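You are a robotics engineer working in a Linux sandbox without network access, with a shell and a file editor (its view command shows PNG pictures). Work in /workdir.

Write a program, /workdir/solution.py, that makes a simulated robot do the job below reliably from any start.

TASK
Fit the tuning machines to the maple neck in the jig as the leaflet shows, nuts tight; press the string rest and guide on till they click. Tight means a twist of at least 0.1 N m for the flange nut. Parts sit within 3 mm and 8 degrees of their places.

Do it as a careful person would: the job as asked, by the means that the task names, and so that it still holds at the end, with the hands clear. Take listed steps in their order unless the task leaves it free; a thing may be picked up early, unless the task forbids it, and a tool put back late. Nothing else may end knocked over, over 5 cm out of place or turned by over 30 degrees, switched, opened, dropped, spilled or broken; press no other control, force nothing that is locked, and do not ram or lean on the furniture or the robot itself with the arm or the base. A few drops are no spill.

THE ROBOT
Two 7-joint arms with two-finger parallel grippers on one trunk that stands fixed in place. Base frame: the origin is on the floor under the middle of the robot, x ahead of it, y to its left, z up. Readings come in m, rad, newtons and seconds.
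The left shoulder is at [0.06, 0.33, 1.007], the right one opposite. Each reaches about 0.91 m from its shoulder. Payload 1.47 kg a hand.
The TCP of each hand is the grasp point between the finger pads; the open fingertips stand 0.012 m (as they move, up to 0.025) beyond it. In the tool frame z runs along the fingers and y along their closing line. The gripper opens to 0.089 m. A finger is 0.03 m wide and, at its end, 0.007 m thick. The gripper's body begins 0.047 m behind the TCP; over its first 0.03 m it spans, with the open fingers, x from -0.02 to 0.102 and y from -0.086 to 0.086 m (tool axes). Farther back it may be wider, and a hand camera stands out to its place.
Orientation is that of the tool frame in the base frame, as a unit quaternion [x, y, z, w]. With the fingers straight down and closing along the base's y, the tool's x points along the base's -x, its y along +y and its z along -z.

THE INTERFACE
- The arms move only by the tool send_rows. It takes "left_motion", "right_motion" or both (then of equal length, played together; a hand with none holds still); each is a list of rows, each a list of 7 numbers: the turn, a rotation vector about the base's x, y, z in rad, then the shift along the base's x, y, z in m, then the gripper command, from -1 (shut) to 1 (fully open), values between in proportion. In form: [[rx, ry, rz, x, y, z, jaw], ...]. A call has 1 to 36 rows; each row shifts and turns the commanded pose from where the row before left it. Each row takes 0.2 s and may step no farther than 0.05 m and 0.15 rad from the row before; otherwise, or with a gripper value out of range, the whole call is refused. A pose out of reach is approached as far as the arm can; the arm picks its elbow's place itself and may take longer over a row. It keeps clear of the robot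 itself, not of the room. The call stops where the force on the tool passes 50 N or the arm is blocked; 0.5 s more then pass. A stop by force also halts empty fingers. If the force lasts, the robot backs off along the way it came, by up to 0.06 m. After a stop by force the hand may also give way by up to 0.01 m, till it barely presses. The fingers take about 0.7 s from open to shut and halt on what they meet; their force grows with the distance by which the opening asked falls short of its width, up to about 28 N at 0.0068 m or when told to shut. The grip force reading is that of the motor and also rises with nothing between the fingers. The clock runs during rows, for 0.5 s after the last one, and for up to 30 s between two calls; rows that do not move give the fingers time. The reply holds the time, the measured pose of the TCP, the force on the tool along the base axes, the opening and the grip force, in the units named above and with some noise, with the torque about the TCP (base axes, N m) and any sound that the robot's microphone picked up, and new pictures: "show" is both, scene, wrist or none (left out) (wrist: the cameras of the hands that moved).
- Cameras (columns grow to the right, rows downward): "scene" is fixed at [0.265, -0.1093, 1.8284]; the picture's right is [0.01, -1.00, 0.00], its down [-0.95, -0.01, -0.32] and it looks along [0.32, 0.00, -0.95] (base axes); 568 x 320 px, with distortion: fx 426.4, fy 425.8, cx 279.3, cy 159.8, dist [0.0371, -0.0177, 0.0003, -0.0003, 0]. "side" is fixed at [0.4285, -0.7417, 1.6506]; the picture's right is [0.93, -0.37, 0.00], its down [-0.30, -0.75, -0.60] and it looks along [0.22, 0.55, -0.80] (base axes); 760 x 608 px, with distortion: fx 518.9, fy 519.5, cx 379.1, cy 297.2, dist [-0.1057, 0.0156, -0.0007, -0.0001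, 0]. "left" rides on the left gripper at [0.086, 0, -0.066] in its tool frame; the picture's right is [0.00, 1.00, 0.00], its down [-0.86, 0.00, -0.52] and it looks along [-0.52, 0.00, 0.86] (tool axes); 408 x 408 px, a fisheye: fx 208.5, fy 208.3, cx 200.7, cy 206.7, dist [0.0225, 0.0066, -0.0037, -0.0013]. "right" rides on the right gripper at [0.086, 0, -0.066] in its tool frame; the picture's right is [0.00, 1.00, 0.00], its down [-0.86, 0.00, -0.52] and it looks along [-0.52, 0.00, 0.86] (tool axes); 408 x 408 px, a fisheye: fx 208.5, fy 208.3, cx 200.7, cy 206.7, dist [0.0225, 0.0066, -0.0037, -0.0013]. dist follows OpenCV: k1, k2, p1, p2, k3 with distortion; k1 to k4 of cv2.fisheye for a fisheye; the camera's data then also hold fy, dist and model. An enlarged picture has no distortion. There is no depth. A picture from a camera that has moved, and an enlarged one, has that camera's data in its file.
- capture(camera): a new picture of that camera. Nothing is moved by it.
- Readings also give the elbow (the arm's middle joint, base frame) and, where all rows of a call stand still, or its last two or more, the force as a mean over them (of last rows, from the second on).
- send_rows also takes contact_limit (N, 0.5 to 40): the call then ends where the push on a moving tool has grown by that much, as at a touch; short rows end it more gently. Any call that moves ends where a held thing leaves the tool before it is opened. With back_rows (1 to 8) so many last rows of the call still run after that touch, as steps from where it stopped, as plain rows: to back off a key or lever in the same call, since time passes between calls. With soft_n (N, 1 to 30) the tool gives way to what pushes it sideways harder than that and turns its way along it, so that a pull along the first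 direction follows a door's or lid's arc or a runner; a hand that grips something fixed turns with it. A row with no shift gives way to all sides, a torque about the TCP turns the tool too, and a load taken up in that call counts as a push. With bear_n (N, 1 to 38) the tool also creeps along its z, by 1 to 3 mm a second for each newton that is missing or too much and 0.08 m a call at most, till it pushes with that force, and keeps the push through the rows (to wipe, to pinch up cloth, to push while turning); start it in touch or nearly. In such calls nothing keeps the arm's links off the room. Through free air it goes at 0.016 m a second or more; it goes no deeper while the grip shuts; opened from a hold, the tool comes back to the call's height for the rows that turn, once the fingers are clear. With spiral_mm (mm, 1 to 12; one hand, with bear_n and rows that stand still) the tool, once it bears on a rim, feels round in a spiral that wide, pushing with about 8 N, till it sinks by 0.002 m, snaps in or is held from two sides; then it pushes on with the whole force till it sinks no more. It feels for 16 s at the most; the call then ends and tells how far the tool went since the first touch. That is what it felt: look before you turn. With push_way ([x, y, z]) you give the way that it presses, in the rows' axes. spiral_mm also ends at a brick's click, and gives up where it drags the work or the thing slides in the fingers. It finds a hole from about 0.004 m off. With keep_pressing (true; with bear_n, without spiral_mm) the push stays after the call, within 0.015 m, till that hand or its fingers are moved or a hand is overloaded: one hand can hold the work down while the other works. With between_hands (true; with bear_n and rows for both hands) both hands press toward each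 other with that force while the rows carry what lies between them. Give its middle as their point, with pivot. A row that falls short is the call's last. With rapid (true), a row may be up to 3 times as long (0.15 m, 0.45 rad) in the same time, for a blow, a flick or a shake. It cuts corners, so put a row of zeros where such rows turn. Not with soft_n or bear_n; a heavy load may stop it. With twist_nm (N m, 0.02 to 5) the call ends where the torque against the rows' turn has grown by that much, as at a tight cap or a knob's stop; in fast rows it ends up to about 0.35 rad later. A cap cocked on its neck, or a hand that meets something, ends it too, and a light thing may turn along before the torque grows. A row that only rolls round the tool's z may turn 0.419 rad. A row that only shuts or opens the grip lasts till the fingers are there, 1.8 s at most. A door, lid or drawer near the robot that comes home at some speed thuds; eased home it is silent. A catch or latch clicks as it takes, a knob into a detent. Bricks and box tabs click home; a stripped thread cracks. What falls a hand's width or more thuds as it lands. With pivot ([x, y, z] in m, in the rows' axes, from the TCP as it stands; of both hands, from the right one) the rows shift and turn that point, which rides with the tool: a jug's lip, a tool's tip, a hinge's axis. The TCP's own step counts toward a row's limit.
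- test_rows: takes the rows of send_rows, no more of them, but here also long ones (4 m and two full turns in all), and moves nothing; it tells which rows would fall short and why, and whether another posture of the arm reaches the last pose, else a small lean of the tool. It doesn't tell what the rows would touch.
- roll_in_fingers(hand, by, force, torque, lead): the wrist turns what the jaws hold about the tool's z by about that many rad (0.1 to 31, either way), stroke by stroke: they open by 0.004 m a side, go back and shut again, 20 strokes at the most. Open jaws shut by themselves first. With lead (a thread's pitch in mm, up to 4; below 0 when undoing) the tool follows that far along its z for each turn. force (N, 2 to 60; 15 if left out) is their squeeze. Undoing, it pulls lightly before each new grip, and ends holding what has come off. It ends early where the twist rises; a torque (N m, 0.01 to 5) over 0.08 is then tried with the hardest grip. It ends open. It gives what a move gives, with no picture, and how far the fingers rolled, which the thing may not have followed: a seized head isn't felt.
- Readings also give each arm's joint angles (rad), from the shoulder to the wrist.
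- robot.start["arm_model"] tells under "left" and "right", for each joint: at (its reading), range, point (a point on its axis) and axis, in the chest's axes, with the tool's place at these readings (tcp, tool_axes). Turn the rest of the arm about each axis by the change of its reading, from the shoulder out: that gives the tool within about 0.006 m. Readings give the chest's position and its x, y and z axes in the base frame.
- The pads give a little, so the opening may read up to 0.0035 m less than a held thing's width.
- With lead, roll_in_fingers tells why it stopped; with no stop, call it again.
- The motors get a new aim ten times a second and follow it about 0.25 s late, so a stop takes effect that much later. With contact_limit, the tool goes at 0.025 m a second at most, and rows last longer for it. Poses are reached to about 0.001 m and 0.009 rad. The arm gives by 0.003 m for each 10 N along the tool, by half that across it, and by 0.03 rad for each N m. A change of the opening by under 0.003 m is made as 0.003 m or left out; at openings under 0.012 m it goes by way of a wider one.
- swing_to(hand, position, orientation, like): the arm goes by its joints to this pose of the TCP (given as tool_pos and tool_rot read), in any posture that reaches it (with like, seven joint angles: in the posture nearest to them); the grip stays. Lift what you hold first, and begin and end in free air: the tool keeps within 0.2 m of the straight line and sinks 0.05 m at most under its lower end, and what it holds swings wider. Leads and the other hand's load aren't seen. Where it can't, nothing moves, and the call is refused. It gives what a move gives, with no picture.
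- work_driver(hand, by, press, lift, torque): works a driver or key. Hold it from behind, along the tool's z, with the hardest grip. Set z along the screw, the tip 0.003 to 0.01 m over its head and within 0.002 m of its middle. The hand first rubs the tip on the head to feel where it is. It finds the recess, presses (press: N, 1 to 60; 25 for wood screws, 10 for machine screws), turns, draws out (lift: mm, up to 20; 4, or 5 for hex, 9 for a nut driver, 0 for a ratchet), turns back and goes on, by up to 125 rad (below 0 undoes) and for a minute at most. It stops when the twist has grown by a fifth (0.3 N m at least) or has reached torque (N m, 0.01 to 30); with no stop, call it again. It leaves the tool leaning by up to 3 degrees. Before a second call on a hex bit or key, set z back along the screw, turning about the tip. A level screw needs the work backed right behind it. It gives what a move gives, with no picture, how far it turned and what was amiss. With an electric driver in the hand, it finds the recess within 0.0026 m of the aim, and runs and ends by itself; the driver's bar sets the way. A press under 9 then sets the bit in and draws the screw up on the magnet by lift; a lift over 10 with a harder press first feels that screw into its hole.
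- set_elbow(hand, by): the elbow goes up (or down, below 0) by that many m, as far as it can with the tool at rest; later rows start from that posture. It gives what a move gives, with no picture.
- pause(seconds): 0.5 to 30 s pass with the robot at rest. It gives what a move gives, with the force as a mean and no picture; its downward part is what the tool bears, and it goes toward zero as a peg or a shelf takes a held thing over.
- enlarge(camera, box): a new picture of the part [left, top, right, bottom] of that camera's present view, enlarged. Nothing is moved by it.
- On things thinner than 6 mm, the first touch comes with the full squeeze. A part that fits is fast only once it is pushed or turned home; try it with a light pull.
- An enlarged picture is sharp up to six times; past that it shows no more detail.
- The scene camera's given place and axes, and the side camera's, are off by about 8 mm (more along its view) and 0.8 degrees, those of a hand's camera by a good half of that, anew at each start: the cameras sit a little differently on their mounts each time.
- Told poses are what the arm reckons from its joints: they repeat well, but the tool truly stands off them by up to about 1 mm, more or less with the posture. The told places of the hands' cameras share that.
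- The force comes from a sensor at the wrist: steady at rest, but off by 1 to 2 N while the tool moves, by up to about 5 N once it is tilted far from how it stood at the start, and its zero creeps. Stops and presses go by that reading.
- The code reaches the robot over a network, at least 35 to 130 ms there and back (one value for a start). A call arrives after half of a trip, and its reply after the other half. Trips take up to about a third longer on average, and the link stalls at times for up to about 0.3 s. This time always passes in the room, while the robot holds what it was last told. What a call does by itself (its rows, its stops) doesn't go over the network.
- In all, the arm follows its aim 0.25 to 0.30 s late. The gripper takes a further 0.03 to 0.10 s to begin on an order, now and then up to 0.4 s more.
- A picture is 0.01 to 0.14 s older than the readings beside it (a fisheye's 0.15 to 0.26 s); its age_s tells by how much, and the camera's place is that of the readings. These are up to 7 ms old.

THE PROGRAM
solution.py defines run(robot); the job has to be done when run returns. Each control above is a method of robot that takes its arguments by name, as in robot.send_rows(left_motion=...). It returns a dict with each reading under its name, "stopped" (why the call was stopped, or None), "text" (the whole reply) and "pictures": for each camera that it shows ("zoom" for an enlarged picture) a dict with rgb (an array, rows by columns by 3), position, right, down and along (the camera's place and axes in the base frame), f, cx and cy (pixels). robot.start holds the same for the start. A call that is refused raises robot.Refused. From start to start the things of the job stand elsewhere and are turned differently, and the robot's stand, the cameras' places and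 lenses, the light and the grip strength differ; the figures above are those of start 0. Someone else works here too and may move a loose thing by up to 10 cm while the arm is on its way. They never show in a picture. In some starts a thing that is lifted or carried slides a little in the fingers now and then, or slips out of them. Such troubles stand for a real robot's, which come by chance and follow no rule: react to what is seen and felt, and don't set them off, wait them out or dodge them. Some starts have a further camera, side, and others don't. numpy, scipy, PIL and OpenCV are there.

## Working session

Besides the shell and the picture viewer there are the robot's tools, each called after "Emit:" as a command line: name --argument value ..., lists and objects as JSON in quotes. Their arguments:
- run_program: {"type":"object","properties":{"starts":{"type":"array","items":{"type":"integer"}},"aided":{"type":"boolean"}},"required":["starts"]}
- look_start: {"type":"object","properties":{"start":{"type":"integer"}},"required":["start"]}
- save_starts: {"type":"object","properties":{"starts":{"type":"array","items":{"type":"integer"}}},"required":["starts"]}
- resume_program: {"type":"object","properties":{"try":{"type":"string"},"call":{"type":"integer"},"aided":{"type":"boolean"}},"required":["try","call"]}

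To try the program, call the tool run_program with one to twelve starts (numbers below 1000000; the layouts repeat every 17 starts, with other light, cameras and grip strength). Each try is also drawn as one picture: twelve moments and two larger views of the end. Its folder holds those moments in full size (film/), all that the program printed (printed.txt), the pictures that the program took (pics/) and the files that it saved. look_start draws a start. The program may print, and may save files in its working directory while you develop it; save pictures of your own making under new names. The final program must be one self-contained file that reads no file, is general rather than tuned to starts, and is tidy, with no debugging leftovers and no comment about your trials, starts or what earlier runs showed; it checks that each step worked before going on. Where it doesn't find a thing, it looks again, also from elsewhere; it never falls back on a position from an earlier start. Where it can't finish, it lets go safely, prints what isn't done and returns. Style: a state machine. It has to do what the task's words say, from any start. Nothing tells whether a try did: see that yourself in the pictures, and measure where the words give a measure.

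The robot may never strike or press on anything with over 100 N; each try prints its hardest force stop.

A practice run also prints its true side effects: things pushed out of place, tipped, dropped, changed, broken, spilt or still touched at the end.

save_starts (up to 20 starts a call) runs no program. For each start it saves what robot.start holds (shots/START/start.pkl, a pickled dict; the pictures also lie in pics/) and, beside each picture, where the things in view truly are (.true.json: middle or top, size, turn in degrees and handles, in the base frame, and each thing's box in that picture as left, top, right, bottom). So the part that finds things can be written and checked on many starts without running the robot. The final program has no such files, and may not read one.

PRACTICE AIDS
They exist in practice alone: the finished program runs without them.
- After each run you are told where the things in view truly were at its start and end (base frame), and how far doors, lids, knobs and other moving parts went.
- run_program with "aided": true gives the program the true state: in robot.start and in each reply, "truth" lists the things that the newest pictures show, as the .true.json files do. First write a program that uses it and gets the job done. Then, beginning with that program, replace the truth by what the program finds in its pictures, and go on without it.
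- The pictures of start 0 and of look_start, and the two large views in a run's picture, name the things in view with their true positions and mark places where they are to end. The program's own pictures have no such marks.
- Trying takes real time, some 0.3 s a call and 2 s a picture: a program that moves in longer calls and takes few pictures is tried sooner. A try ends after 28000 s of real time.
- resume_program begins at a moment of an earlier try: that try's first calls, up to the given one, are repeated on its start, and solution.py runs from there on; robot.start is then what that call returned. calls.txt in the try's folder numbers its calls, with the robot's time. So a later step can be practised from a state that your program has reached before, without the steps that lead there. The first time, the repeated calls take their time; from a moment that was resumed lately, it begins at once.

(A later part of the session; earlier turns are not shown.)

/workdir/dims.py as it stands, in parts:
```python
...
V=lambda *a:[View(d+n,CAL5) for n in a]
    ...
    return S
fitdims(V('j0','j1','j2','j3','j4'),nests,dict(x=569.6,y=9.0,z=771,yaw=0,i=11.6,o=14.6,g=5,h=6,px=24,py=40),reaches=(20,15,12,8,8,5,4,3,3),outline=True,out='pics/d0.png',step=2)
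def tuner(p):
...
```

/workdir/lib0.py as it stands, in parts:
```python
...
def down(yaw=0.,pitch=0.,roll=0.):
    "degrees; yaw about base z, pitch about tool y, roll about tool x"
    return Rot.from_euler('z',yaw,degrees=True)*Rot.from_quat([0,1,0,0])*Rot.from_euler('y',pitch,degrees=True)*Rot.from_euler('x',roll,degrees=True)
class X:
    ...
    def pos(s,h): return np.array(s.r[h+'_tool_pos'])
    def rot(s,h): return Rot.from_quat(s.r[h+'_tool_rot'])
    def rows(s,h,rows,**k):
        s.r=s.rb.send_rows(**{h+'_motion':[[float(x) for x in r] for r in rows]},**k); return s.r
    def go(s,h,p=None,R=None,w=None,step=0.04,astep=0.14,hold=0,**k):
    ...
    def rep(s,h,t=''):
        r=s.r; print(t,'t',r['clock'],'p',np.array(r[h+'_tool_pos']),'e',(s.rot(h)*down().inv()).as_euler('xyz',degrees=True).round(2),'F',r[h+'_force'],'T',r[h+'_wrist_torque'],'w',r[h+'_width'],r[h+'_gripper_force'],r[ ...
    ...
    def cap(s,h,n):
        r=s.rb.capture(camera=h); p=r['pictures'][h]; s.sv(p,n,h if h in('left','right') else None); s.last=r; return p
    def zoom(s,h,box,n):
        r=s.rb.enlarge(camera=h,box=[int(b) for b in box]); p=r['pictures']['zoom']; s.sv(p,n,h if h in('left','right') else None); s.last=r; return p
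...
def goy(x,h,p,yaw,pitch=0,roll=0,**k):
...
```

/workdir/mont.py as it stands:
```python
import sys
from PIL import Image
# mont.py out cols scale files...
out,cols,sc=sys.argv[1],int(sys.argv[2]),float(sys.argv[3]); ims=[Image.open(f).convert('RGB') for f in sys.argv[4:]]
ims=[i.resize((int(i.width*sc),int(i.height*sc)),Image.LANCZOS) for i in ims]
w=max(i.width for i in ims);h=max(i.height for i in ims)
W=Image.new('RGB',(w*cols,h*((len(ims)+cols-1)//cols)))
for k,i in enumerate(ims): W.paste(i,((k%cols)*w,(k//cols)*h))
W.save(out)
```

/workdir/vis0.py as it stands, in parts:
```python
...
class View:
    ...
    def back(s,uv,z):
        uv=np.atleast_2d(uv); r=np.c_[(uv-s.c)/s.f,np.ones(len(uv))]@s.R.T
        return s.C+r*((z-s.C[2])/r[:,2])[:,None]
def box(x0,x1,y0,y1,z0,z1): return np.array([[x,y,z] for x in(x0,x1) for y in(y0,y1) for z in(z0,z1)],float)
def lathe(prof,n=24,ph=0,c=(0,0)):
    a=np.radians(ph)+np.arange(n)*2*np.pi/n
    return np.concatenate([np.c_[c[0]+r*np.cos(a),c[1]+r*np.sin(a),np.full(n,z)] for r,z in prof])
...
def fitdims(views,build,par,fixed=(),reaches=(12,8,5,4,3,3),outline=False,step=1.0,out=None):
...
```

View /workdir/pics/m.png

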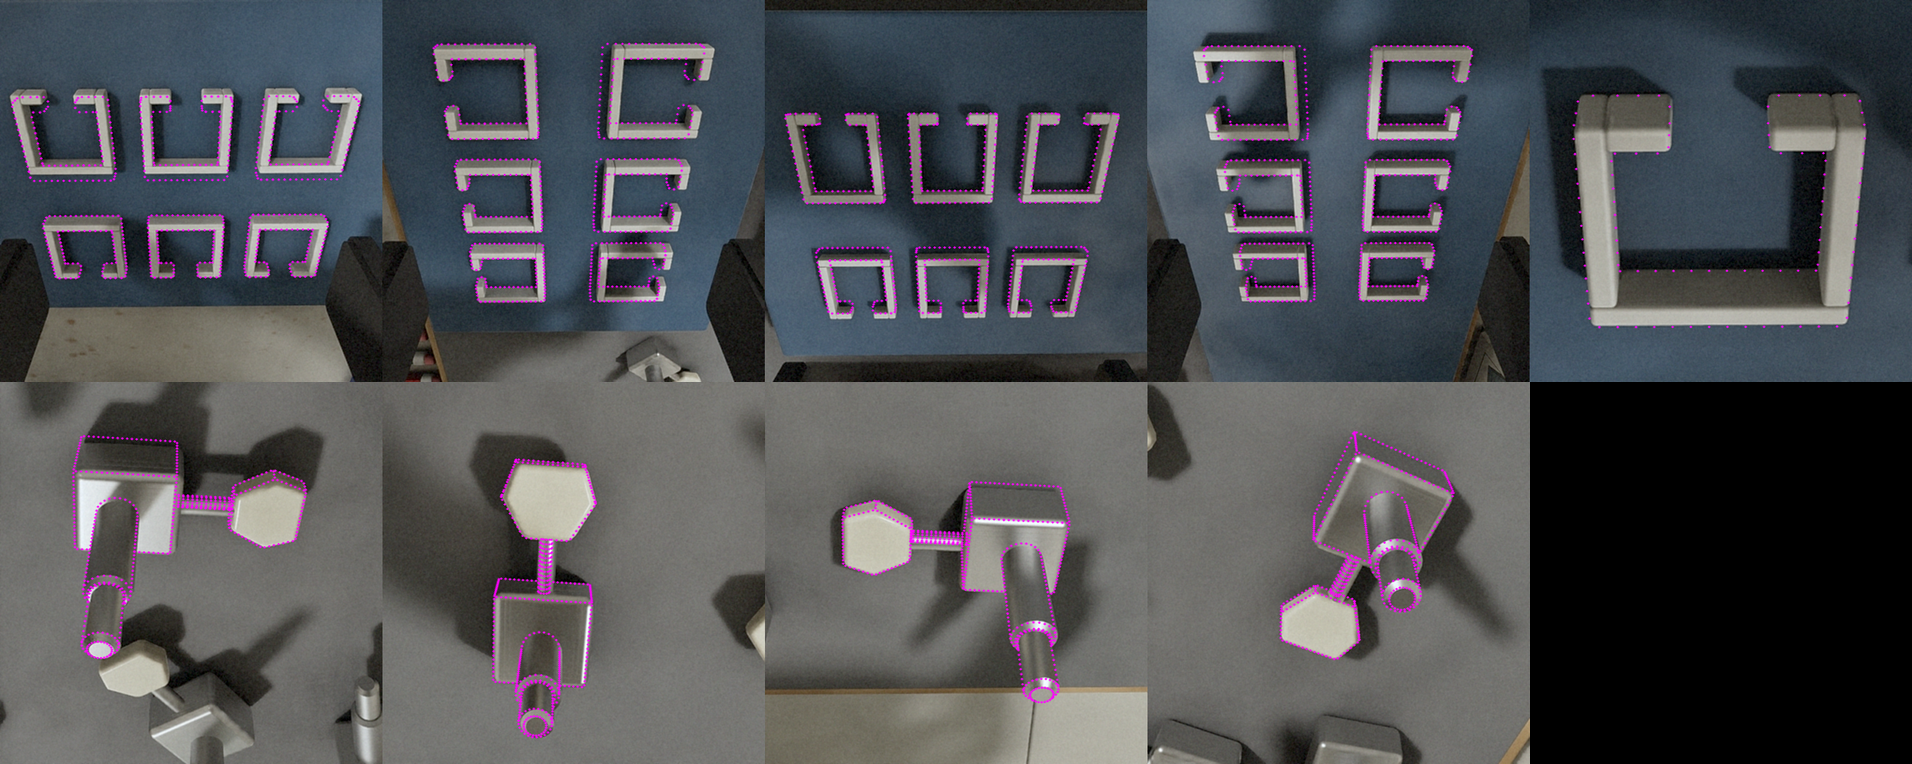

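```bash
cd /workdir; python3 - <<'E'
s=open('dims.py').read()
s=s[:s.index("fitdims(V('j0'")]+'''
fitdims(V('j0','j1','j2','j3','j4'),nests,dict(x=569.5,y=8.9,z=773,yaw=-0.2,i=11.5,o=14.5,g=5,h=6,px=26,py=40),reaches=(15,12,8,8,5,4,3,3),outline=True,out='pics/d0.png',step=2)
def tuner(p):
    h=p['h']; a=p['a']
    return [box(-a,a,-p['b']+p['c'],p['b']+p['c'],0,h),lathe([(p['rb'],h),(p['rb'],p['hb']-p['cb']),(p['rb']-p['cb'],p['hb'])]),lathe([(p['rp'],p['hb']),(p['rp'],p['hp']-p['cp']),(p['rp']-p['cp'],p['hp'])]),
      lathe([(p['rs'],p['b']+p['c']),(p['rs'],p['k0'])],16)[:,[0,2,1]]+[0,0,p['zs']],
      np.array([[sx*x,y,z] for sx in(-1,1) for x,y in[(p['w0'],p['k0']),(p['w1'],p['k1']),(p['w2'],p['k2'])] for z in(p['z0'],p['z1'])])]
T=V('t0','t1','t2','t3')
p0=dict(x=517.1,y=304.1,z=759.5,yaw=-94.3,a=11,b=10.5,c=1.5,h=12,rb=4.5,hb=33.5,rp=3.1,hp=44.5,cb=0.8,cp=1,rs=2,zs=6,k0=24,k1=31.8,k2=38.8,w0=4.7,w1=9.5,w2=6.9,z0=4,z1=9)
fitdims(T,tuner,p0,reaches=(6,5,4,3,3),out='pics/d1.png')
def nut(p): return [lathe([(p['rf'],0),(p['rf'],p['hf'])]),lathe([(p['r'],p['hf']),(p['r'],p['h'])],6)]
for yaw in(-22,8): p=fitdims(V('n0','n1','n2'),nut,dict(x=416.5,y=274.5,z=759.5,yaw=yaw,rf=9,hf=1.2,r=8.1,h=8),out=f'pics/d2{yaw}.png')
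def guide(p): return [lathe([(p['r0'],0),(p['r0'],p['h0'])]),lathe([(p['r1'],p['h0']),(p['r1'],p['h']-p['c']),(p['r1']-p['c'],p['h'])])]
fitdims(V('g0','g1'),guide,dict(x=436.5,y=182.5,z=759.5,yaw=0,r0=5.4,r1=6,h0=8.5,h=11.5,c=0.8),fixed=('yaw',),out='pics/d3.png')
def rest(p): return [box(-p['a'],p['a'],-p['b'],p['b'],0,p['h'])]
fitdims(V('r0','r1'),rest,dict(x=395.5,y=128.5,z=759.5,yaw=6,a=6,b=21,h=6),outline=True,out='pics/d4.png',reaches=(16,12,8,5,3))
def head(p): return [lathe([(p['r'],0),(p['r'],p['h']-.7),(p['r']-.7,p['h'])],c=(p['px'],p['py']))]
fitdims(V('s0','s1','s2','s3'),head,dict(x=436.4,y=9.5,z=786.5,yaw=-0.15,px=0,py=-68,r=2,h=6),fixed=('x','y','z','yaw'),out='pics/d5.png',reaches=(20,12,8,5,3))
for n,uv in [('s0',[138,615-408]),('s1',[611-408,681-408]),('s2',[1082-816,610-408]),('s3',[1480-1224,664-408])]:
    print([V(n)[0].back(uv,z)[0,:2] for z in(0.790,0.793)])
'''
open('dims.py','w').write(s)
E
python3 dims.py; python3 mont.py pics/m.png 1 0.7 pics/d0.png pics/d1.png pics/d2-22.png pics/d5.png
```

```text
{'x': 569.1, 'y': 8.88, 'z': 775.44, 'yaw': -0.2, 'i': 11.53, 'o': 14.43, 'g': 5.12, 'h': 5.63, 'px': 26.0, 'py': 39.97} med 0.22
{'x': 517.07, 'y': 304.0, 'z': 760.09, 'yaw': -94.17, 'a': 10.43, 'b': 10.53, 'c': 1.7, 'h': 10.97, 'rb': 4.31, 'hb': 33.09, 'rp': 3.1, 'hp': 44.37, 'cb': 1.11, 'cp': 1.06, 'rs': 1.54, 'zs': 6.53, 'k0': 24.1, 'k1': 31.87, 'k2': 38.79, 'w0': 4.73, 'w1': 9.57, 'w2': 6.92, 'z0': 5.76, 'z1': 8.94} med 0.6
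{'x': 416.91, 'y': 273.57, 'z': 760.56, 'yaw': -20.48, 'rf': 8.83, 'hf': 0.59, 'r': 8.73, 'h': 8.25} med 0.48
{'x': 416.92, 'y': 273.53, 'z': 760.64, 'yaw': 7.54, 'rf': 8.84, 'hf': 0.7, 'r': 8.16, 'h': 8.32} med 0.59
{'x': 436.77, 'y': 181.28, 'z': 760.84, 'yaw': 0.0, 'r0': 5.51, 'r1': 6.23, 'h0': 10.2, 'h': 11.28, 'c': 1.02} med 0.48
{'x': 395.52, 'y': 127.52, 'z': 760.8, 'yaw': 2.69, 'a': 5.75, 'b': 20.91, 'h': 4.97} med 0.13
{'x': 436.4, 'y': 9.5, 'z': 786.5, 'yaw': -0.15, 'px': 0.03, 'py': -67.17, 'r': 1.89, 'h': 6.84} med 0.61
[array([ 0.4341, -0.0579]), array([ 0.4367, -0.0582])]
[array([ 0.4361, -0.0561]), array([ 0.4362, -0.0582])]
[array([ 0.4384, -0.057 ]), array([ 0.4359, -0.0575])]
[array([ 0.4365, -0.0571]), array([ 0.4364, -0.0574])]
```

View /workdir/pics/m.png

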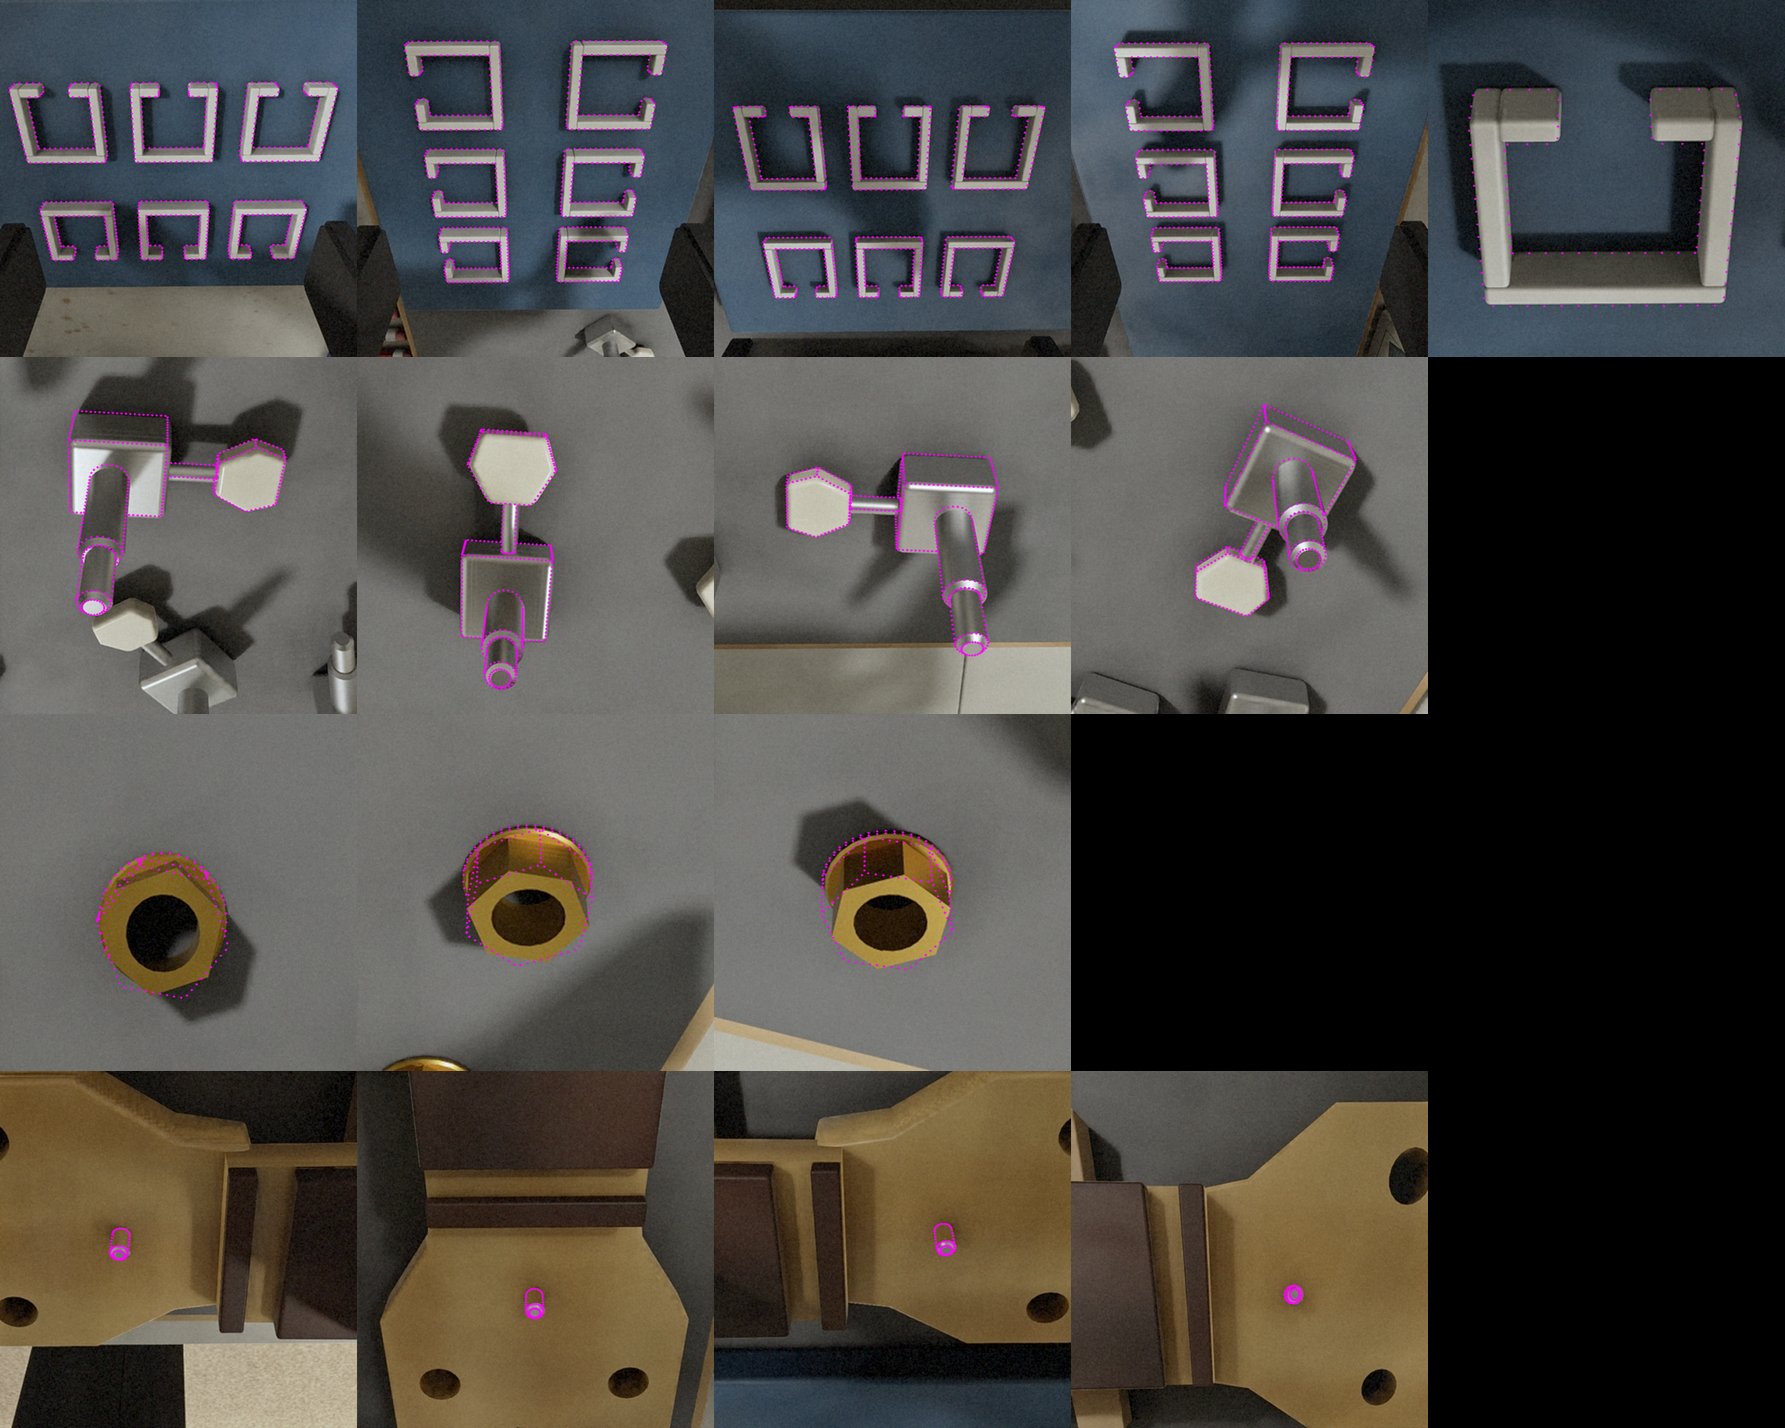

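```bash
cd /workdir; cat > e4.py <<'E'
def run(robot):
    x=X(robot); h='left'
    x.go('right',[0.40,-0.40,1.05])
    goy(x,h,[0.57,-0.10,0.9],90)
    for w in(0.0889,0.07,0.055,0.042,0.03,0.022,0.014,0.009,0.0):
        x.go(h,[0.57,-0.10,0.806],down(90),w=w,hold=5)
        x.go(h,[0.57,-0.10,0.780],step=0.0008,contact_limit=3); x.rep(h,'touch')
        x.r=robot.pause(seconds=1); x.rep(h,'   ')
    print(x.r['text'])
    x.go(h,[0.57,-0.10,0.83],hold=4); x.rep(h,'up')
    j=x.jaw[h]
    for i in range(4): x.rows(h,[[0,0,0,0,0,0,j]]*2); x.rep(h,'still')
    for i in range(5): x.rows(h,[[0,0,0,0.0002,0,0,j]]+[[0,0,0,0,0,0,j]]*3); x.rep(h,'0.2mm')
    x.rows(h,[[0,0,0,0,0.04,0,j]]*2); x.rep(h,'fast')
    x.rows(h,[[0,0,0,0,0,0,j]]*4); x.rep(h,'still')
    x.rows(h,[[0,0,0,0,-0.04,0,j]]*2); x.rep(h,'fast')
    x.rows(h,[[0,0,0,0,0,0,j]]*4); x.rep(h,'still')
    x.go(h,[0.57,-0.10,0.78],step=0.005,contact_limit=3); x.rep(h,'touch fast'); print(x.r['text'])
    for i in range(3): x.rows(h,[[0,0,0,0,0,0,j]]*3); x.rep(h,'still')
    for i in range(5): x.rows(h,[[0,0,0,0,0,-0.001,j]]+[[0,0,0,0,0,0,j]]*3); x.rep(h,'push1')
    x.go(h,[0.57,-0.10,0.83],hold=4); x.rep(h,'up')
    print(robot.test_rows(left_motion=[[0,0,0,0.2,0,0,j]]))
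    x.zoom(h,[150,230,258,338],'f0'); x.go(h,w=0.014,hold=5); x.zoom(h,[150,230,258,338],'f1');x.cap(h,'f2')
E
cat lib0.py e4.py > solution.py
```

```text
(no output)
```

Emit:
run_program --starts '[5]'

```text
start 5: the program ran to its end; ended at 108 s after 58 calls; force stops 0; side effects: none; picture: runs/009_start5/film.png
truly, at the start (base frame, m): tuning machine middle [0.602, 0.326, 0.781], turned -84.0 degrees; tuning machine middle [0.605, 0.273, 0.781], turned 175.0 degrees; tuning machine middle [0.602, 0.19, 0.781], turned -87.0 degrees; tuning machine middle [0.532, 0.304, 0.781], turned -94.0 degrees; tuning machine middle [0.528, 0.235, 0.781], turned 35.0 degrees; tuning machine middle [0.513, 0.142, 0.781], turned 45.0 degrees; maple neck middle [0.437, -0.223, 0.784], turned -90.0 degrees; flange nut middle [0.463, 0.34, 0.763], turned -90.0 degrees; flange nut middle [0.463, 0.294, 0.763], turned -73.0 degrees; flange nut middle [0.468, 0.215, 0.763], turned -177.0 degrees; flange nut middle [0.417, 0.32, 0.763], turned -39.0 degrees; flange nut middle [0.417, 0.274, 0.763], turned -22.0 degrees; flange nut middle [0.417, 0.228, 0.763], turned -5.0 degrees; bone string rest middle [0.396, 0.128, 0.762], turned -174.0 degrees; string guide middle [0.437, 0.182, 0.765], turned -90.0 degrees; neck kit board middle [0.515, -0.09, 0.76], turned -90.0 degrees
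truly, at the end (base frame, m): tuning machine middle [0.602, 0.326, 0.781], turned -84.0 degrees; tuning machine middle [0.605, 0.273, 0.781], turned 175.0 degrees; tuning machine middle [0.602, 0.19, 0.781], turned -87.0 degrees; tuning machine middle [0.532, 0.304, 0.781], turned -94.0 degrees; tuning machine middle [0.528, 0.235, 0.781], turned 35.0 degrees; tuning machine middle [0.513, 0.142, 0.781], turned 45.0 degrees; maple neck middle [0.437, -0.223, 0.784], turned -90.0 degrees; flange nut middle [0.463, 0.34, 0.763], turned -90.0 degrees; flange nut middle [0.463, 0.294, 0.763], turned -73.0 degrees; flange nut middle [0.468, 0.215, 0.763], turned -177.0 degrees; flange nut middle [0.417, 0.32, 0.763], turned -39.0 degrees; flange nut middle [0.417, 0.274, 0.763], turned -22.0 degrees; flange nut middle [0.417, 0.228, 0.763], turned -5.0 degrees; bone string rest middle [0.396, 0.128, 0.762], turned -174.0 degrees; string guide middle [0.437, 0.182, 0.765], turned -90.0 degrees; neck kit board middle [0.515, -0.09, 0.76], turned -90.0 degrees
 w 0.0 17.3 stopped in row 9 (left hand): the force on the tool changed by as much as was asked; the commanded pose now lies on the row's line, as far along as the tool got 
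clock: 92.5
left_tool_pos: [0.5709, -0.0998, 0.7982]
left_tool_rot: [0.708, -0.707, -0.001, 0.001]
left_force: [-0.5, 0.1, 0.8]
left_wrist_torque: [0.03, -0.04, 0.02]
left_width: 0.0
left_gripper_force: 17.3
left_joint angles: [0.864, 0.892, -0.255, 1.23, 0.229, 1.049, -0.984]
left_elbow: [0.2389, 0.1409, 1.1512]
right_tool_pos: [0.4002, -0.3994, 1.0503]
right_tool_rot: [0.0, 1.0, 0.0, 0.0]
right_force: [0.0, -0.3, 0.0]
right_wrist_torque: [0.05, 0.0, 0.01]
right_width: 0.0887
right_gripper_force: 0.0
right_joint angles: [0.524, -0.552, -0.56, 2.224, -0.286, 1.407, -3.06]
right_elbow: [-0.026, -0.412, 1.2799]
left joints allow a turn about the tool's z of: [2.269, -4.363]
chest position: [-0.0001, -0.0002, 1.0071]
chest axes: [[1.0, 0.0, 0.0], [0.0, 1.0, 0.0], [0.0, 0.0, 1.0]]
stopped in row 9 (left hand): the force on the tool changed by as much as was asked; the commanded pose now lies on the row's line, as far along as the tool got
still t 93.8 p [ 0.571  -0.0998  0.7982] e [ 0.16 -0.   90.08] F [-0.3, -0.2, 0.2] T [0.02, -0.04, 0.0] w 0.0 17.6  
still t 95.0 p [ 0.5711 -0.0998  0.7982] e [ 0.16 -0.   90.08] F [-0.2, 0.0, 0.2] T [0.0, -0.04, 0.0] w 0.0 17.1  
still t 96.3 p [ 0.571  -0.0998  0.7982] e [ 0.16 -0.   90.08] F [-0.2, 0.0, 0.3] T [0.0, -0.03, 0.0] w 0.0 17.4  
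push1 t 97.8 p [ 0.5712 -0.0999  0.7982] e [ 0.16 -0.   90.08] F [0.1, -0.1, 2.5] T [0.02, -0.01, 0.0] w 0.0 16.7  
push1 t 99.2 p [ 0.5712 -0.1     0.7982] e [ 0.08 -0.08 90.08] F [-1.0, 0.7, 4.4] T [0.07, -0.01, 0.03] w 0.0 17.5  
push1 t 100.7 p [ 0.5712 -0.1     0.7982] e [-0.   -0.16 90.08] F [-1.5, 1.2, 5.9] T [0.09, 0.02, 0.0] w 0.0 17.4  
push1 t 102.1 p [ 0.5713 -0.1     0.7982] e [ 0.    0.   90.08] F [-1.9, 1.4, 7.2] T [0.14, 0.04, 0.0] w 0.0 17.9  
push1 t 103.6 p [ 0.5714 -0.1     0.7982] e [ 0.08 -0.08 90.08] F [-3.5, 2.7, 9.3] T [0.06, 0.07, 0.03] w 0.0 18.0  
up t 105.3 p [ 0.5693 -0.1004  0.8251] e [ 0.16 -0.   90.08] F [0.1, 0.0, -0.1] T [0.0, 0.01, 0.0] w 0.0 17.6  
{'stopped': None, 'text': 'left hand would fall short: row 1 (row 1: the arm is stretched; short by 0.13 m and 0.0 rad; no clear posture reaches the last pose from here)', 'left hand would fall short': 'row 1 (row 1: the arm is stretched; short by 0.13 m and 0.0 rad; no clear posture reaches the last pose from here)', 'pictures': {}}
```

```bash
cd /workdir; head -c 3800 runs/009_start5/printed.txt
```

```text
touch t 15.0 p [ 0.5692 -0.0997  0.7861] e [ 0.16 -0.   90.16] F [0.1, 0.1, 0.5] T [-0.02, -0.04, 0.0] w 0.0887 0.3 stopped in row 29 (left hand): the force on the tool changed by as much as was asked; the commanded pose now lies on the row's line, as far along as the tool got 
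    t 16.6 p [ 0.5692 -0.0997  0.7861] e [ 0.16 -0.   90.16] F [0.0, 0.2, 0.5] T [-0.01, -0.01, 0.01] w 0.0887 0.1  
touch t 23.1 p [ 0.5704 -0.1005  0.7929] e [-0.16  0.32 89.59] F [-0.2, 0.1, 0.8] T [-0.01, 0.0, 0.0] w 0.0699 0.1 stopped in row 20 (left hand): the force on the tool changed by as much as was asked; the commanded pose now lies on the row's line, as far along as the tool got 
    t 24.7 p [ 0.5705 -0.1005  0.793 ] e [-0.33  0.32 89.59] F [-0.2, 0.1, 0.6] T [0.0, 0.0, 0.0] w 0.0699 0.3  
touch t 30.4 p [ 0.5703 -0.0995  0.7959] e [ 0.16 -0.   90.08] F [0.0, 0.0, 0.8] T [0.03, -0.01, 0.01] w 0.0551 0.3 stopped in row 16 (left hand): the force on the tool changed by as much as was asked; the commanded pose now lies on the row's line, as far along as the tool got 
    t 32.0 p [ 0.5703 -0.0995  0.7959] e [ 0.16 -0.   90.08] F [0.0, 0.1, 0.3] T [0.01, -0.02, 0.0] w 0.0551 0.0  
touch t 37.3 p [ 0.5697 -0.1     0.7978] e [ 0.16 -0.   90.08] F [-0.3, 0.0, 1.0] T [0.03, -0.01, 0.01] w 0.042 0.1 stopped in row 14 (left hand): the force on the tool changed by as much as was asked; the commanded pose now lies on the row's line, as far along as the tool got 
    t 38.9 p [ 0.5697 -0.0999  0.7978] e [ 0.16 -0.   90.08] F [0.1, 0.0, 0.3] T [0.02, 0.02, 0.01] w 0.042 0.1  
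touch t 43.8 p [ 0.5702 -0.0999  0.7991] e [-0.24 -0.4  90.08] F [-0.2, 0.1, 0.6] T [-0.01, 0.01, -0.01] w 0.0299 0.1 stopped in row 12 (left hand): the force on the tool changed by as much as was asked; the commanded pose now lies on the row's line, as far along as the tool got 
    t 45.4 p [ 0.5703 -0.0999  0.7991] e [-0.24 -0.4  90.08] F [0.0, -0.1, 0.1] T [0.02, -0.01, -0.01] w 0.0299 0.1  
touch t 50.4 p [ 0.5702 -0.1001  0.7991] e [ 0.16 -0.   90.08] F [0.3, 0.0, 0.5] T [0.01, 0.02, 0.01] w 0.022 0.9 stopped in row 12 (left hand): the force on the tool changed by as much as was asked; the commanded pose now lies on the row's line, as far along as the tool got 
    t 52.0 p [ 0.5703 -0.1001  0.7991] e [ 0.16 -0.   90.08] F [0.0, 0.0, 0.2] T [0.02, 0.01, 0.01] w 0.022 0.0  
touch t 56.9 p [ 0.5692 -0.1001  0.7993] e [-0.33  0.32 89.59] F [-0.1, -0.2, 0.7] T [0.02, 0.01, 0.01] w 0.0139 0.1 stopped in row 12 (left hand): the force on the tool changed by as much as was asked; the commanded pose now lies on the row's line, as far along as the tool got 
    t 58.5 p [ 0.5693 -0.1001  0.7993] e [-0.33  0.32 89.59] F [0.0, 0.0, 0.0] T [0.01, 0.0, 0.0] w 0.0139 0.1  
touch t 63.5 p [ 0.5705 -0.1     0.799 ] e [ 0.16 -0.   90.08] F [-0.2, 0.1, 0.5] T [0.02, -0.04, 0.01] w 0.0081 0.0 stopped in row 13 (left hand): the force on the tool changed by as much as was asked; the commanded pose now lies on the row's line, as far along as the tool got 
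    t 65.1 p [ 0.5706 -0.1001  0.799 ] e [ 0.16 -0.   90.08] F [-0.3, -0.3, 0.1] T [0.05, -0.04, 0.01] w 0.0081 0.1  
touch t 70.2 p [ 0.569  -0.0998  0.7984] e [ 0.16 -0.   90.08] F [-0.1, -0.1, 0.6] T [0.04, -0.01, 0.01] w 0.0 18.0 stopped in row 13 (left hand): the force on the tool changed by as much as was asked; the commanded pose now lies on the row's line, as far along as the tool got 
    t 71.8 p [ 0.569  -0.0998  0.7984] e [ 0.16 -0.   90.08] F [0.1, -0.1, 0.0] T [0.02, 0.01, 0.0] w 0.0 17.8  
clock: 71.8
left_tool_pos: [0.569, -0.0998, 0.7984]
left_tool_rot: [0.708, -0.707, -0.001, 0.001]
left_force: [0.1, -0.1, 0.0]
left_mean force: [-0.06, -0.15, 0.24]
left_wrist_torque: [0.02, 0.01, 0.0]
left_width: 0.0
left_gripper_force: 17.8
left_joint
```

```bash
cd /workdir; grep -E '^(up|still|0.2mm|fast|touch fast)' runs/009_start5/printed.txt | cut -c1-110 | head -16; d=runs/009_start5; python3 mont.py pics/m.png 3 1 $d/f?.png
```

```text
up t 73.5 p [ 0.5703 -0.0998  0.8296] e [ 0.16 -0.   90.08] F [-0.1, -0.1, 0.1] T [0.01, -0.01, 0.0] w 0.0 17.
still t 74.5 p [ 0.5703 -0.0998  0.8296] e [ 0.16 -0.   90.08] F [0.0, -0.1, 0.1] T [0.01, -0.01, 0.0] w 0.0 1
still t 75.6 p [ 0.5703 -0.0998  0.8296] e [ 0.16 -0.   90.08] F [-0.1, -0.1, 0.0] T [0.01, -0.02, 0.0] w 0.0 
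still t 76.6 p [ 0.5703 -0.0998  0.8296] e [ 0.16 -0.   90.08] F [0.0, 0.0, 0.2] T [0.0, -0.01, 0.0] w 0.0 17.
still t 77.7 p [ 0.5703 -0.0998  0.8296] e [ 0.16 -0.   90.08] F [-0.2, -0.2, 0.1] T [0.02, -0.04, 0.0] w 0.0 
0.2mm t 79.2 p [ 0.5703 -0.0998  0.8296] e [ 0.16 -0.   90.08] F [-0.2, -0.1, 0.0] T [0.01, -0.04, 0.0] w 0.0 
0.2mm t 80.6 p [ 0.5703 -0.0998  0.8296] e [ 0.16 -0.   90.08] F [-0.1, 0.0, 0.1] T [0.0, -0.02, 0.0] w 0.0 18
0.2mm t 82.1 p [ 0.5713 -0.1005  0.8294] e [ 0.16 -0.   90.08] F [-0.2, 0.1, 0.2] T [-0.02, -0.04, 0.0] w 0.0 
0.2mm t 83.6 p [ 0.5713 -0.1005  0.8294] e [ 0.16 -0.   90.08] F [-0.1, 0.0, 0.2] T [-0.01, -0.02, 0.0] w 0.0 
0.2mm t 85.0 p [ 0.5713 -0.1005  0.8294] e [ 0.16 -0.   90.08] F [-0.1, 0.0, 0.1] T [0.0, -0.02, 0.0] w 0.0 18
fast t 86.1 p [ 0.5705 -0.0205  0.8293] e [ 0.08  0.08 90.08] F [-0.3, -0.4, 0.2] T [0.06, -0.04, 0.01] w 0.0 
still t 87.5 p [ 0.5713 -0.0199  0.8299] e [ 0.16 -0.   90.08] F [-0.2, -0.3, 0.1] T [0.05, -0.03, 0.0] w 0.0 
fast t 88.7 p [ 0.5709 -0.1011  0.8304] e [ 0.16  0.   90.  ] F [0.1, -0.3, 0.6] T [0.01, 0.04, 0.0] w 0.0 17.
still t 90.2 p [ 0.5712 -0.0998  0.8299] e [ 0.16 -0.   90.08] F [-0.2, -0.1, -0.2] T [0.01, -0.03, 0.0] w 0.0
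touch fast t 92.5 p [ 0.5709 -0.0998  0.7982] e [ 0.16 -0.   90.08] F [-0.5, 0.1, 0.8] T [0.03, -0.04, 0.02] w
still t 93.8 p [ 0.571  -0.0998  0.7982] e [ 0.16 -0.   90.08] F [-0.3, -0.2, 0.2] T [0.02, -0.04, 0.0] w 0.0 
```

View /workdir/pics/m.png

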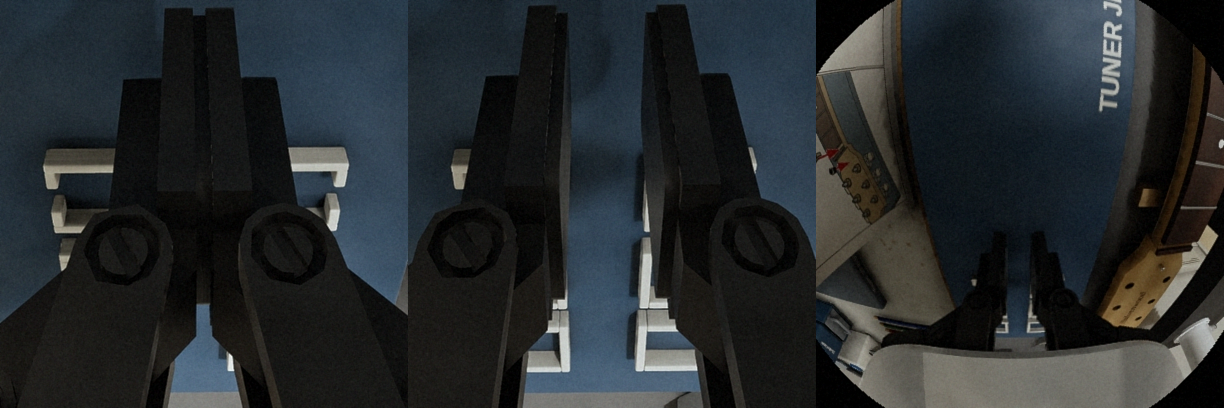

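```bash
cd /workdir; cat > e5.py <<'E'
def run(robot):
    x=X(robot); h='left'
    x.go('right',[0.40,-0.40,1.05])
    cmd=x.pos(h).copy(); Rc=x.rot(h)
    def mv(d,n,hold=3,rv=(0,0,0),**k):
        nonlocal cmd,Rc
        d=np.array(d)*1e-3; rv=np.radians(rv); x.rows(h,[[*(rv/n),*(d/n),-0.5]]*n+[[0]*6+[-0.5]]*hold,**k); cmd=cmd+d; Rc=Rot.from_rotvec(rv)*Rc
        return np.r_[(x.pos(h)-cmd)*1e3,np.degrees((x.rot(h)*Rc.inv()).as_rotvec())].round(1).tolist()
    print(mv([170,-230,-200],12,rv=(0,0,90)))
    for st,n in[(0.3,1),(0.6,1),(1.2,1),(2,1),(4,1),(5,5),(10,5),(20,5)]:
        print('z',st,n)
        for sg in (-1,-1,-1,1,1,1): print('   ',mv([0,0,sg*st],n))
    for st,n in[(0.3,1),(0.6,1),(1.2,1),(3,1)]:
        print('x',st,n)
        for sg in (-1,-1,-1,1,1,1): print('   ',mv([sg*st,0,0],n))
    print('yaw')
    for k in range(6): print('   ',mv([0,0,0],1,rv=(0,0,0.2)))
    for n in(4,10,20):
      print('contact',n)
      for sg in (-1,-1,1,1): print('   ',mv([0,0,sg*12],n,contact_limit=3))
E
cat lib0.py e5.py > solution.py
```

```text
(no output)
```

Emit:
run_program --starts '[5]'

```text
start 5: the program ran to its end; ended at 177 s after 92 calls; force stops 0; side effects: none; picture: runs/010_start5/film.png
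truly, at the start (base frame, m): tuning machine middle [0.602, 0.326, 0.781], turned -84.0 degrees; tuning machine middle [0.605, 0.273, 0.781], turned 175.0 degrees; tuning machine middle [0.602, 0.19, 0.781], turned -87.0 degrees; tuning machine middle [0.532, 0.304, 0.781], turned -94.0 degrees; tuning machine middle [0.528, 0.235, 0.781], turned 35.0 degrees; tuning machine middle [0.513, 0.142, 0.781], turned 45.0 degrees; maple neck middle [0.437, -0.223, 0.784], turned -90.0 degrees; flange nut middle [0.463, 0.34, 0.763], turned -90.0 degrees; flange nut middle [0.463, 0.294, 0.763], turned -73.0 degrees; flange nut middle [0.468, 0.215, 0.763], turned -177.0 degrees; flange nut middle [0.417, 0.32, 0.763], turned -39.0 degrees; flange nut middle [0.417, 0.274, 0.763], turned -22.0 degrees; flange nut middle [0.417, 0.228, 0.763], turned -5.0 degrees; bone string rest middle [0.396, 0.128, 0.762], turned -174.0 degrees; string guide middle [0.437, 0.182, 0.765], turned -90.0 degrees; neck kit board middle [0.515, -0.09, 0.76], turned -90.0 degrees
truly, at the end (base frame, m): tuning machine middle [0.602, 0.326, 0.781], turned -84.0 degrees; tuning machine middle [0.605, 0.273, 0.781], turned 175.0 degrees; tuning machine middle [0.602, 0.19, 0.781], turned -87.0 degrees; tuning machine middle [0.532, 0.304, 0.781], turned -94.0 degrees; tuning machine middle [0.528, 0.235, 0.781], turned 35.0 degrees; tuning machine middle [0.513, 0.142, 0.781], turned 45.0 degrees; maple neck middle [0.437, -0.223, 0.784], turned -90.0 degrees; flange nut middle [0.463, 0.34, 0.763], turned -90.0 degrees; flange nut middle [0.463, 0.294, 0.763], turned -73.0 degrees; flange nut middle [0.468, 0.215, 0.763], turned -177.0 degrees; flange nut middle [0.417, 0.32, 0.763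], turned -39.0 degrees; flange nut middle [0.417, 0.274, 0.763], turned -22.0 degrees; flange nut middle [0.417, 0.228, 0.763], turned -5.0 degrees; bone string rest middle [0.396, 0.128, 0.762], turned -174.0 degrees; string guide middle [0.437, 0.182, 0.765], turned -90.0 degrees; neck kit board middle [0.515, -0.09, 0.76], turned -90.0 degrees
, 0.0]
    [0.3, 0.0, 0.3, -0.1, -0.2, 0.0]
    [0.7, -0.1, -0.7, -0.1, -0.2, 0.0]
z 5 5
    [0.3, 0.1, -0.4, -0.1, -0.2, 0.0]
    [0.3, 0.1, -0.9, -0.1, -0.2, 0.0]
    [0.5, -0.1, -0.6, -0.1, -0.2, 0.0]
    [0.5, 0.0, -0.2, -0.1, -0.2, 0.0]
    [0.2, 0.1, -0.2, -0.1, -0.2, 0.0]
    [0.3, -0.2, -0.3, -0.1, -0.2, 0.0]
z 10 5
    [0.1, -0.3, -0.2, -0.1, -0.2, 0.0]
    [0.5, -0.2, -0.2, -0.1, -0.2, 0.0]
    [0.2, 0.1, -0.4, -0.1, -0.2, 0.0]
    [0.3, -0.2, -0.5, -0.1, -0.2, 0.0]
    [0.1, 0.3, -0.9, -0.1, -0.2, 0.0]
    [0.3, -0.3, -0.2, -0.1, -0.2, 0.0]
z 20 5
    [0.1, -0.7, -0.3, -0.1, -0.2, 0.0]
    [0.3, 0.3, -0.1, -0.1, -0.2, 0.0]
    [0.6, 0.2, -0.5, -0.1, -0.2, 0.0]
    [0.4, 0.0, -0.5, -0.1, -0.2, 0.0]
    [0.2, 0.0, -0.8, -0.1, -0.2, 0.0]
    [0.0, 0.0, -0.2, -0.1, -0.2, 0.0]
x 0.3 1
    [0.2, 0.0, -0.2, -0.1, -0.2, 0.0]
    [0.5, 0.0, -0.2, -0.1, -0.2, 0.0]
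    [0.8, 0.0, -0.2, -0.1, -0.2, 0.0]
    [0.5, 0.0, -0.2, -0.1, -0.2, 0.0]
    [0.2, 0.0, -0.2, -0.1, -0.2, 0.0]
    [-0.1, 0.0, -0.2, -0.1, -0.2, 0.0]
x 0.6 1
    [0.5, 0.0, -0.2, -0.1, -0.2, 0.0]
    [-0.2, -0.2, -0.2, -0.1, -0.2, 0.0]
    [0.4, -0.2, -0.2, -0.1, -0.2, 0.0]
    [-0.2, -0.2, -0.2, -0.1, -0.2, 0.0]
    [0.6, -0.1, -0.3, -0.1, -0.2, 0.0]
    [0.0, -0.1, -0.3, -0.1, -0.2, 0.0]
x 1.2 1
    [-0.1, -0.3, -0.3, -0.1, -0.2, 0.0]
    [0.3, 0.5, -0.1, -0.1, -0.2, 0.0]
    [0.1, 0.2, -0.4, -0.1, -0.2, 0.0]
    [0.4, 0.2, -0.3, -0.1, -0.2, 0.0]
    [0.0, -0.5, -0.2, -0.1, -0.2, 0.0]
    [0.1, -0.4, -0.3, -0.1, -0.2, 0.0]
x 3 1
    [0.2, -0.5, -0.3, -0.1, -0.2, 0.0]
    [0.4, 0.4, -0.5, -0.1, -0.2, 0.0]
    [0.5, 0.2, -0.6, -0.1, -0.2, 0.0]
    [-0.2, -0.3, -0.5, -0.1, -0.2, 0.0]
    [-0.2, -0.3, -0.4, -0.1, -0.2, 0.0]
    [0.2, 0.0, -0.4, -0.1, -0.2, 0.0]
yaw
    [0.2, 0.0, -0.4, -0.1, -0.2, -0.2]
    [0.2, 0.0, -0.4, -0.1, -0.2, 0.1]
    [0.2, 0.0, -0.4, -0.1, -0.2, -0.1]
    [0.2, 0.0, -0.4, -0.1, -0.2, -0.3]
    [0.2, 0.0, -0.4, -0.0, -0.3, -0.0]
    [0.2, 0.0, -0.4, -0.0, -0.3, -0.2]
contact 4
    [0.0, -0.3, -0.6, -0.0, -0.3, -0.2]
    [0.3, -0.6, -0.4, -0.0, -0.3, -0.2]
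    [-0.4, -0.1, -0.2, -0.0, -0.3, -0.2]
    [0.0, -0.5, -0.1, -0.0, -0.3, -0.2]
contact 10
    [0.2, 0.1, -0.4, -0.0, -0.3, -0.2]
    [0.3, -0.1, -0.5, -0.0, -0.3, -0.2]
    [0.0, 0.0, -0.3, -0.0, -0.3, -0.2]
    [0.4, -0.1, -0.3, -0.0, -0.3, -0.2]
contact 20
    [0.1, -0.1, -0.5, -0.0, -0.3, -0.2]
    [0.8, -0.1, -0.1, -0.0, -0.3, -0.2]
    [0.3, 0.0, -0.7, -0.0, -0.3, -0.2]
    [0.1, -0.2, -0.2, -0.0, -0.3, -0.2]
```

```bash
cd /workdir; cat runs/010_start5/printed.txt | tr -d ' ' | tr '\n' ' ' | sed 's/ \([zxyc]\)/\n\1/g'
```

```text
[0.6,-0.3,-0.8,-0.1,-0.2,0.0]
z0.31 [0.5,-0.2,-0.5,-0.1,-0.2,0.0] [0.5,-0.2,-0.2,-0.1,-0.2,0.0] [0.5,-0.2,0.1,-0.1,-0.2,0.0] [0.5,-0.2,-0.1,-0.1,-0.2,0.0] [0.5,-0.2,-0.5,-0.1,-0.2,0.0] [0.5,-0.2,-0.8,-0.1,-0.2,0.0]
z0.61 [0.5,-0.2,-0.2,-0.1,-0.2,0.0] [0.6,0.1,-0.7,-0.1,-0.2,0.0] [0.6,0.1,-0.1,-0.1,-0.2,0.0] [0.6,0.1,-0.7,-0.1,-0.2,0.0] [0.5,-0.1,-0.1,-0.1,-0.2,0.0] [0.5,-0.1,-0.8,-0.1,-0.2,0.0]
z1.21 [0.7,0.0,-0.5,-0.1,-0.2,0.0] [0.4,0.0,-0.4,-0.1,-0.2,0.0] [0.5,-0.1,-0.2,-0.1,-0.2,0.0] [0.5,0.0,-0.3,-0.1,-0.2,0.0] [0.6,-0.2,-0.6,-0.1,-0.2,0.0] [0.8,0.2,-0.6,-0.1,-0.2,0.0]
z21 [0.9,0.0,0.3,-0.1,-0.2,0.0] [0.9,-0.1,-0.5,-0.1,-0.2,0.0] [0.7,-0.1,-0.3,-0.1,-0.2,0.0] [1.1,-0.2,-0.5,-0.1,-0.2,0.0] [0.8,-0.2,-0.4,-0.1,-0.2,0.0] [1.0,0.2,-0.5,-0.1,-0.2,0.0]
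z41 [0.4,0.1,-0.2,-0.1,-0.2,0.0] [0.7,0.4,-0.2,-0.1,-0.2,0.0] [0.9,-0.1,-0.4,-0.1,-0.2,0.0] [0.4,0.2,-0.1,-0.1,-0.2,0.0] [0.3,0.0,0.3,-0.1,-0.2,0.0] [0.7,-0.1,-0.7,-0.1,-0.2,0.0]
z55 [0.3,0.1,-0.4,-0.1,-0.2,0.0] [0.3,0.1,-0.9,-0.1,-0.2,0.0] [0.5,-0.1,-0.6,-0.1,-0.2,0.0] [0.5,0.0,-0.2,-0.1,-0.2,0.0] [0.2,0.1,-0.2,-0.1,-0.2,0.0] [0.3,-0.2,-0.3,-0.1,-0.2,0.0]
z105 [0.1,-0.3,-0.2,-0.1,-0.2,0.0] [0.5,-0.2,-0.2,-0.1,-0.2,0.0] [0.2,0.1,-0.4,-0.1,-0.2,0.0] [0.3,-0.2,-0.5,-0.1,-0.2,0.0] [0.1,0.3,-0.9,-0.1,-0.2,0.0] [0.3,-0.3,-0.2,-0.1,-0.2,0.0]
z205 [0.1,-0.7,-0.3,-0.1,-0.2,0.0] [0.3,0.3,-0.1,-0.1,-0.2,0.0] [0.6,0.2,-0.5,-0.1,-0.2,0.0] [0.4,0.0,-0.5,-0.1,-0.2,0.0] [0.2,0.0,-0.8,-0.1,-0.2,0.0] [0.0,0.0,-0.2,-0.1,-0.2,0.0]
x0.31 [0.2,0.0,-0.2,-0.1,-0.2,0.0] [0.5,0.0,-0.2,-0.1,-0.2,0.0] [0.8,0.0,-0.2,-0.1,-0.2,0.0] [0.5,0.0,-0.2,-0.1,-0.2,0.0] [0.2,0.0,-0.2,-0.1,-0.2,0.0] [-0.1,0.0,-0.2,-0.1,-0.2,0.0]
x0.61 [0.5,0.0,-0.2,-0.1,-0.2,0.0] [-0.2,-0.2,-0.2,-0.1,-0.2,0.0] [0.4,-0.2,-0.2,-0.1,-0.2,0.0] [-0.2,-0.2,-0.2,-0.1,-0.2,0.0] [0.6,-0.1,-0.3,-0.1,-0.2,0.0] [0.0,-0.1,-0.3,-0.1,-0.2,0.0]
x1.21 [-0.1,-0.3,-0.3,-0.1,-0.2,0.0] [0.3,0.5,-0.1,-0.1,-0.2,0.0] [0.1,0.2,-0.4,-0.1,-0.2,0.0] [0.4,0.2,-0.3,-0.1,-0.2,0.0] [0.0,-0.5,-0.2,-0.1,-0.2,0.0] [0.1,-0.4,-0.3,-0.1,-0.2,0.0]
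x31 [0.2,-0.5,-0.3,-0.1,-0.2,0.0] [0.4,0.4,-0.5,-0.1,-0.2,0.0] [0.5,0.2,-0.6,-0.1,-0.2,0.0] [-0.2,-0.3,-0.5,-0.1,-0.2,0.0] [-0.2,-0.3,-0.4,-0.1,-0.2,0.0] [0.2,0.0,-0.4,-0.1,-0.2,0.0]
yaw [0.2,0.0,-0.4,-0.1,-0.2,-0.2] [0.2,0.0,-0.4,-0.1,-0.2,0.1] [0.2,0.0,-0.4,-0.1,-0.2,-0.1] [0.2,0.0,-0.4,-0.1,-0.2,-0.3] [0.2,0.0,-0.4,-0.0,-0.3,-0.0] [0.2,0.0,-0.4,-0.0,-0.3,-0.2]
contact4 [0.0,-0.3,-0.6,-0.0,-0.3,-0.2] [0.3,-0.6,-0.4,-0.0,-0.3,-0.2] [-0.4,-0.1,-0.2,-0.0,-0.3,-0.2] [0.0,-0.5,-0.1,-0.0,-0.3,-0.2]
contact10 [0.2,0.1,-0.4,-0.0,-0.3,-0.2] [0.3,-0.1,-0.5,-0.0,-0.3,-0.2] [0.0,0.0,-0.3,-0.0,-0.3,-0.2] [0.4,-0.1,-0.3,-0.0,-0.3,-0.2]
contact20 [0.1,-0.1,-0.5,-0.0,-0.3,-0.2] [0.8,-0.1,-0.1,-0.0,-0.3,-0.2] [0.3,0.0,-0.7,-0.0,-0.3,-0.2] [0.1,-0.2,-0.2,-0.0,-0.3,-0.2] 
```

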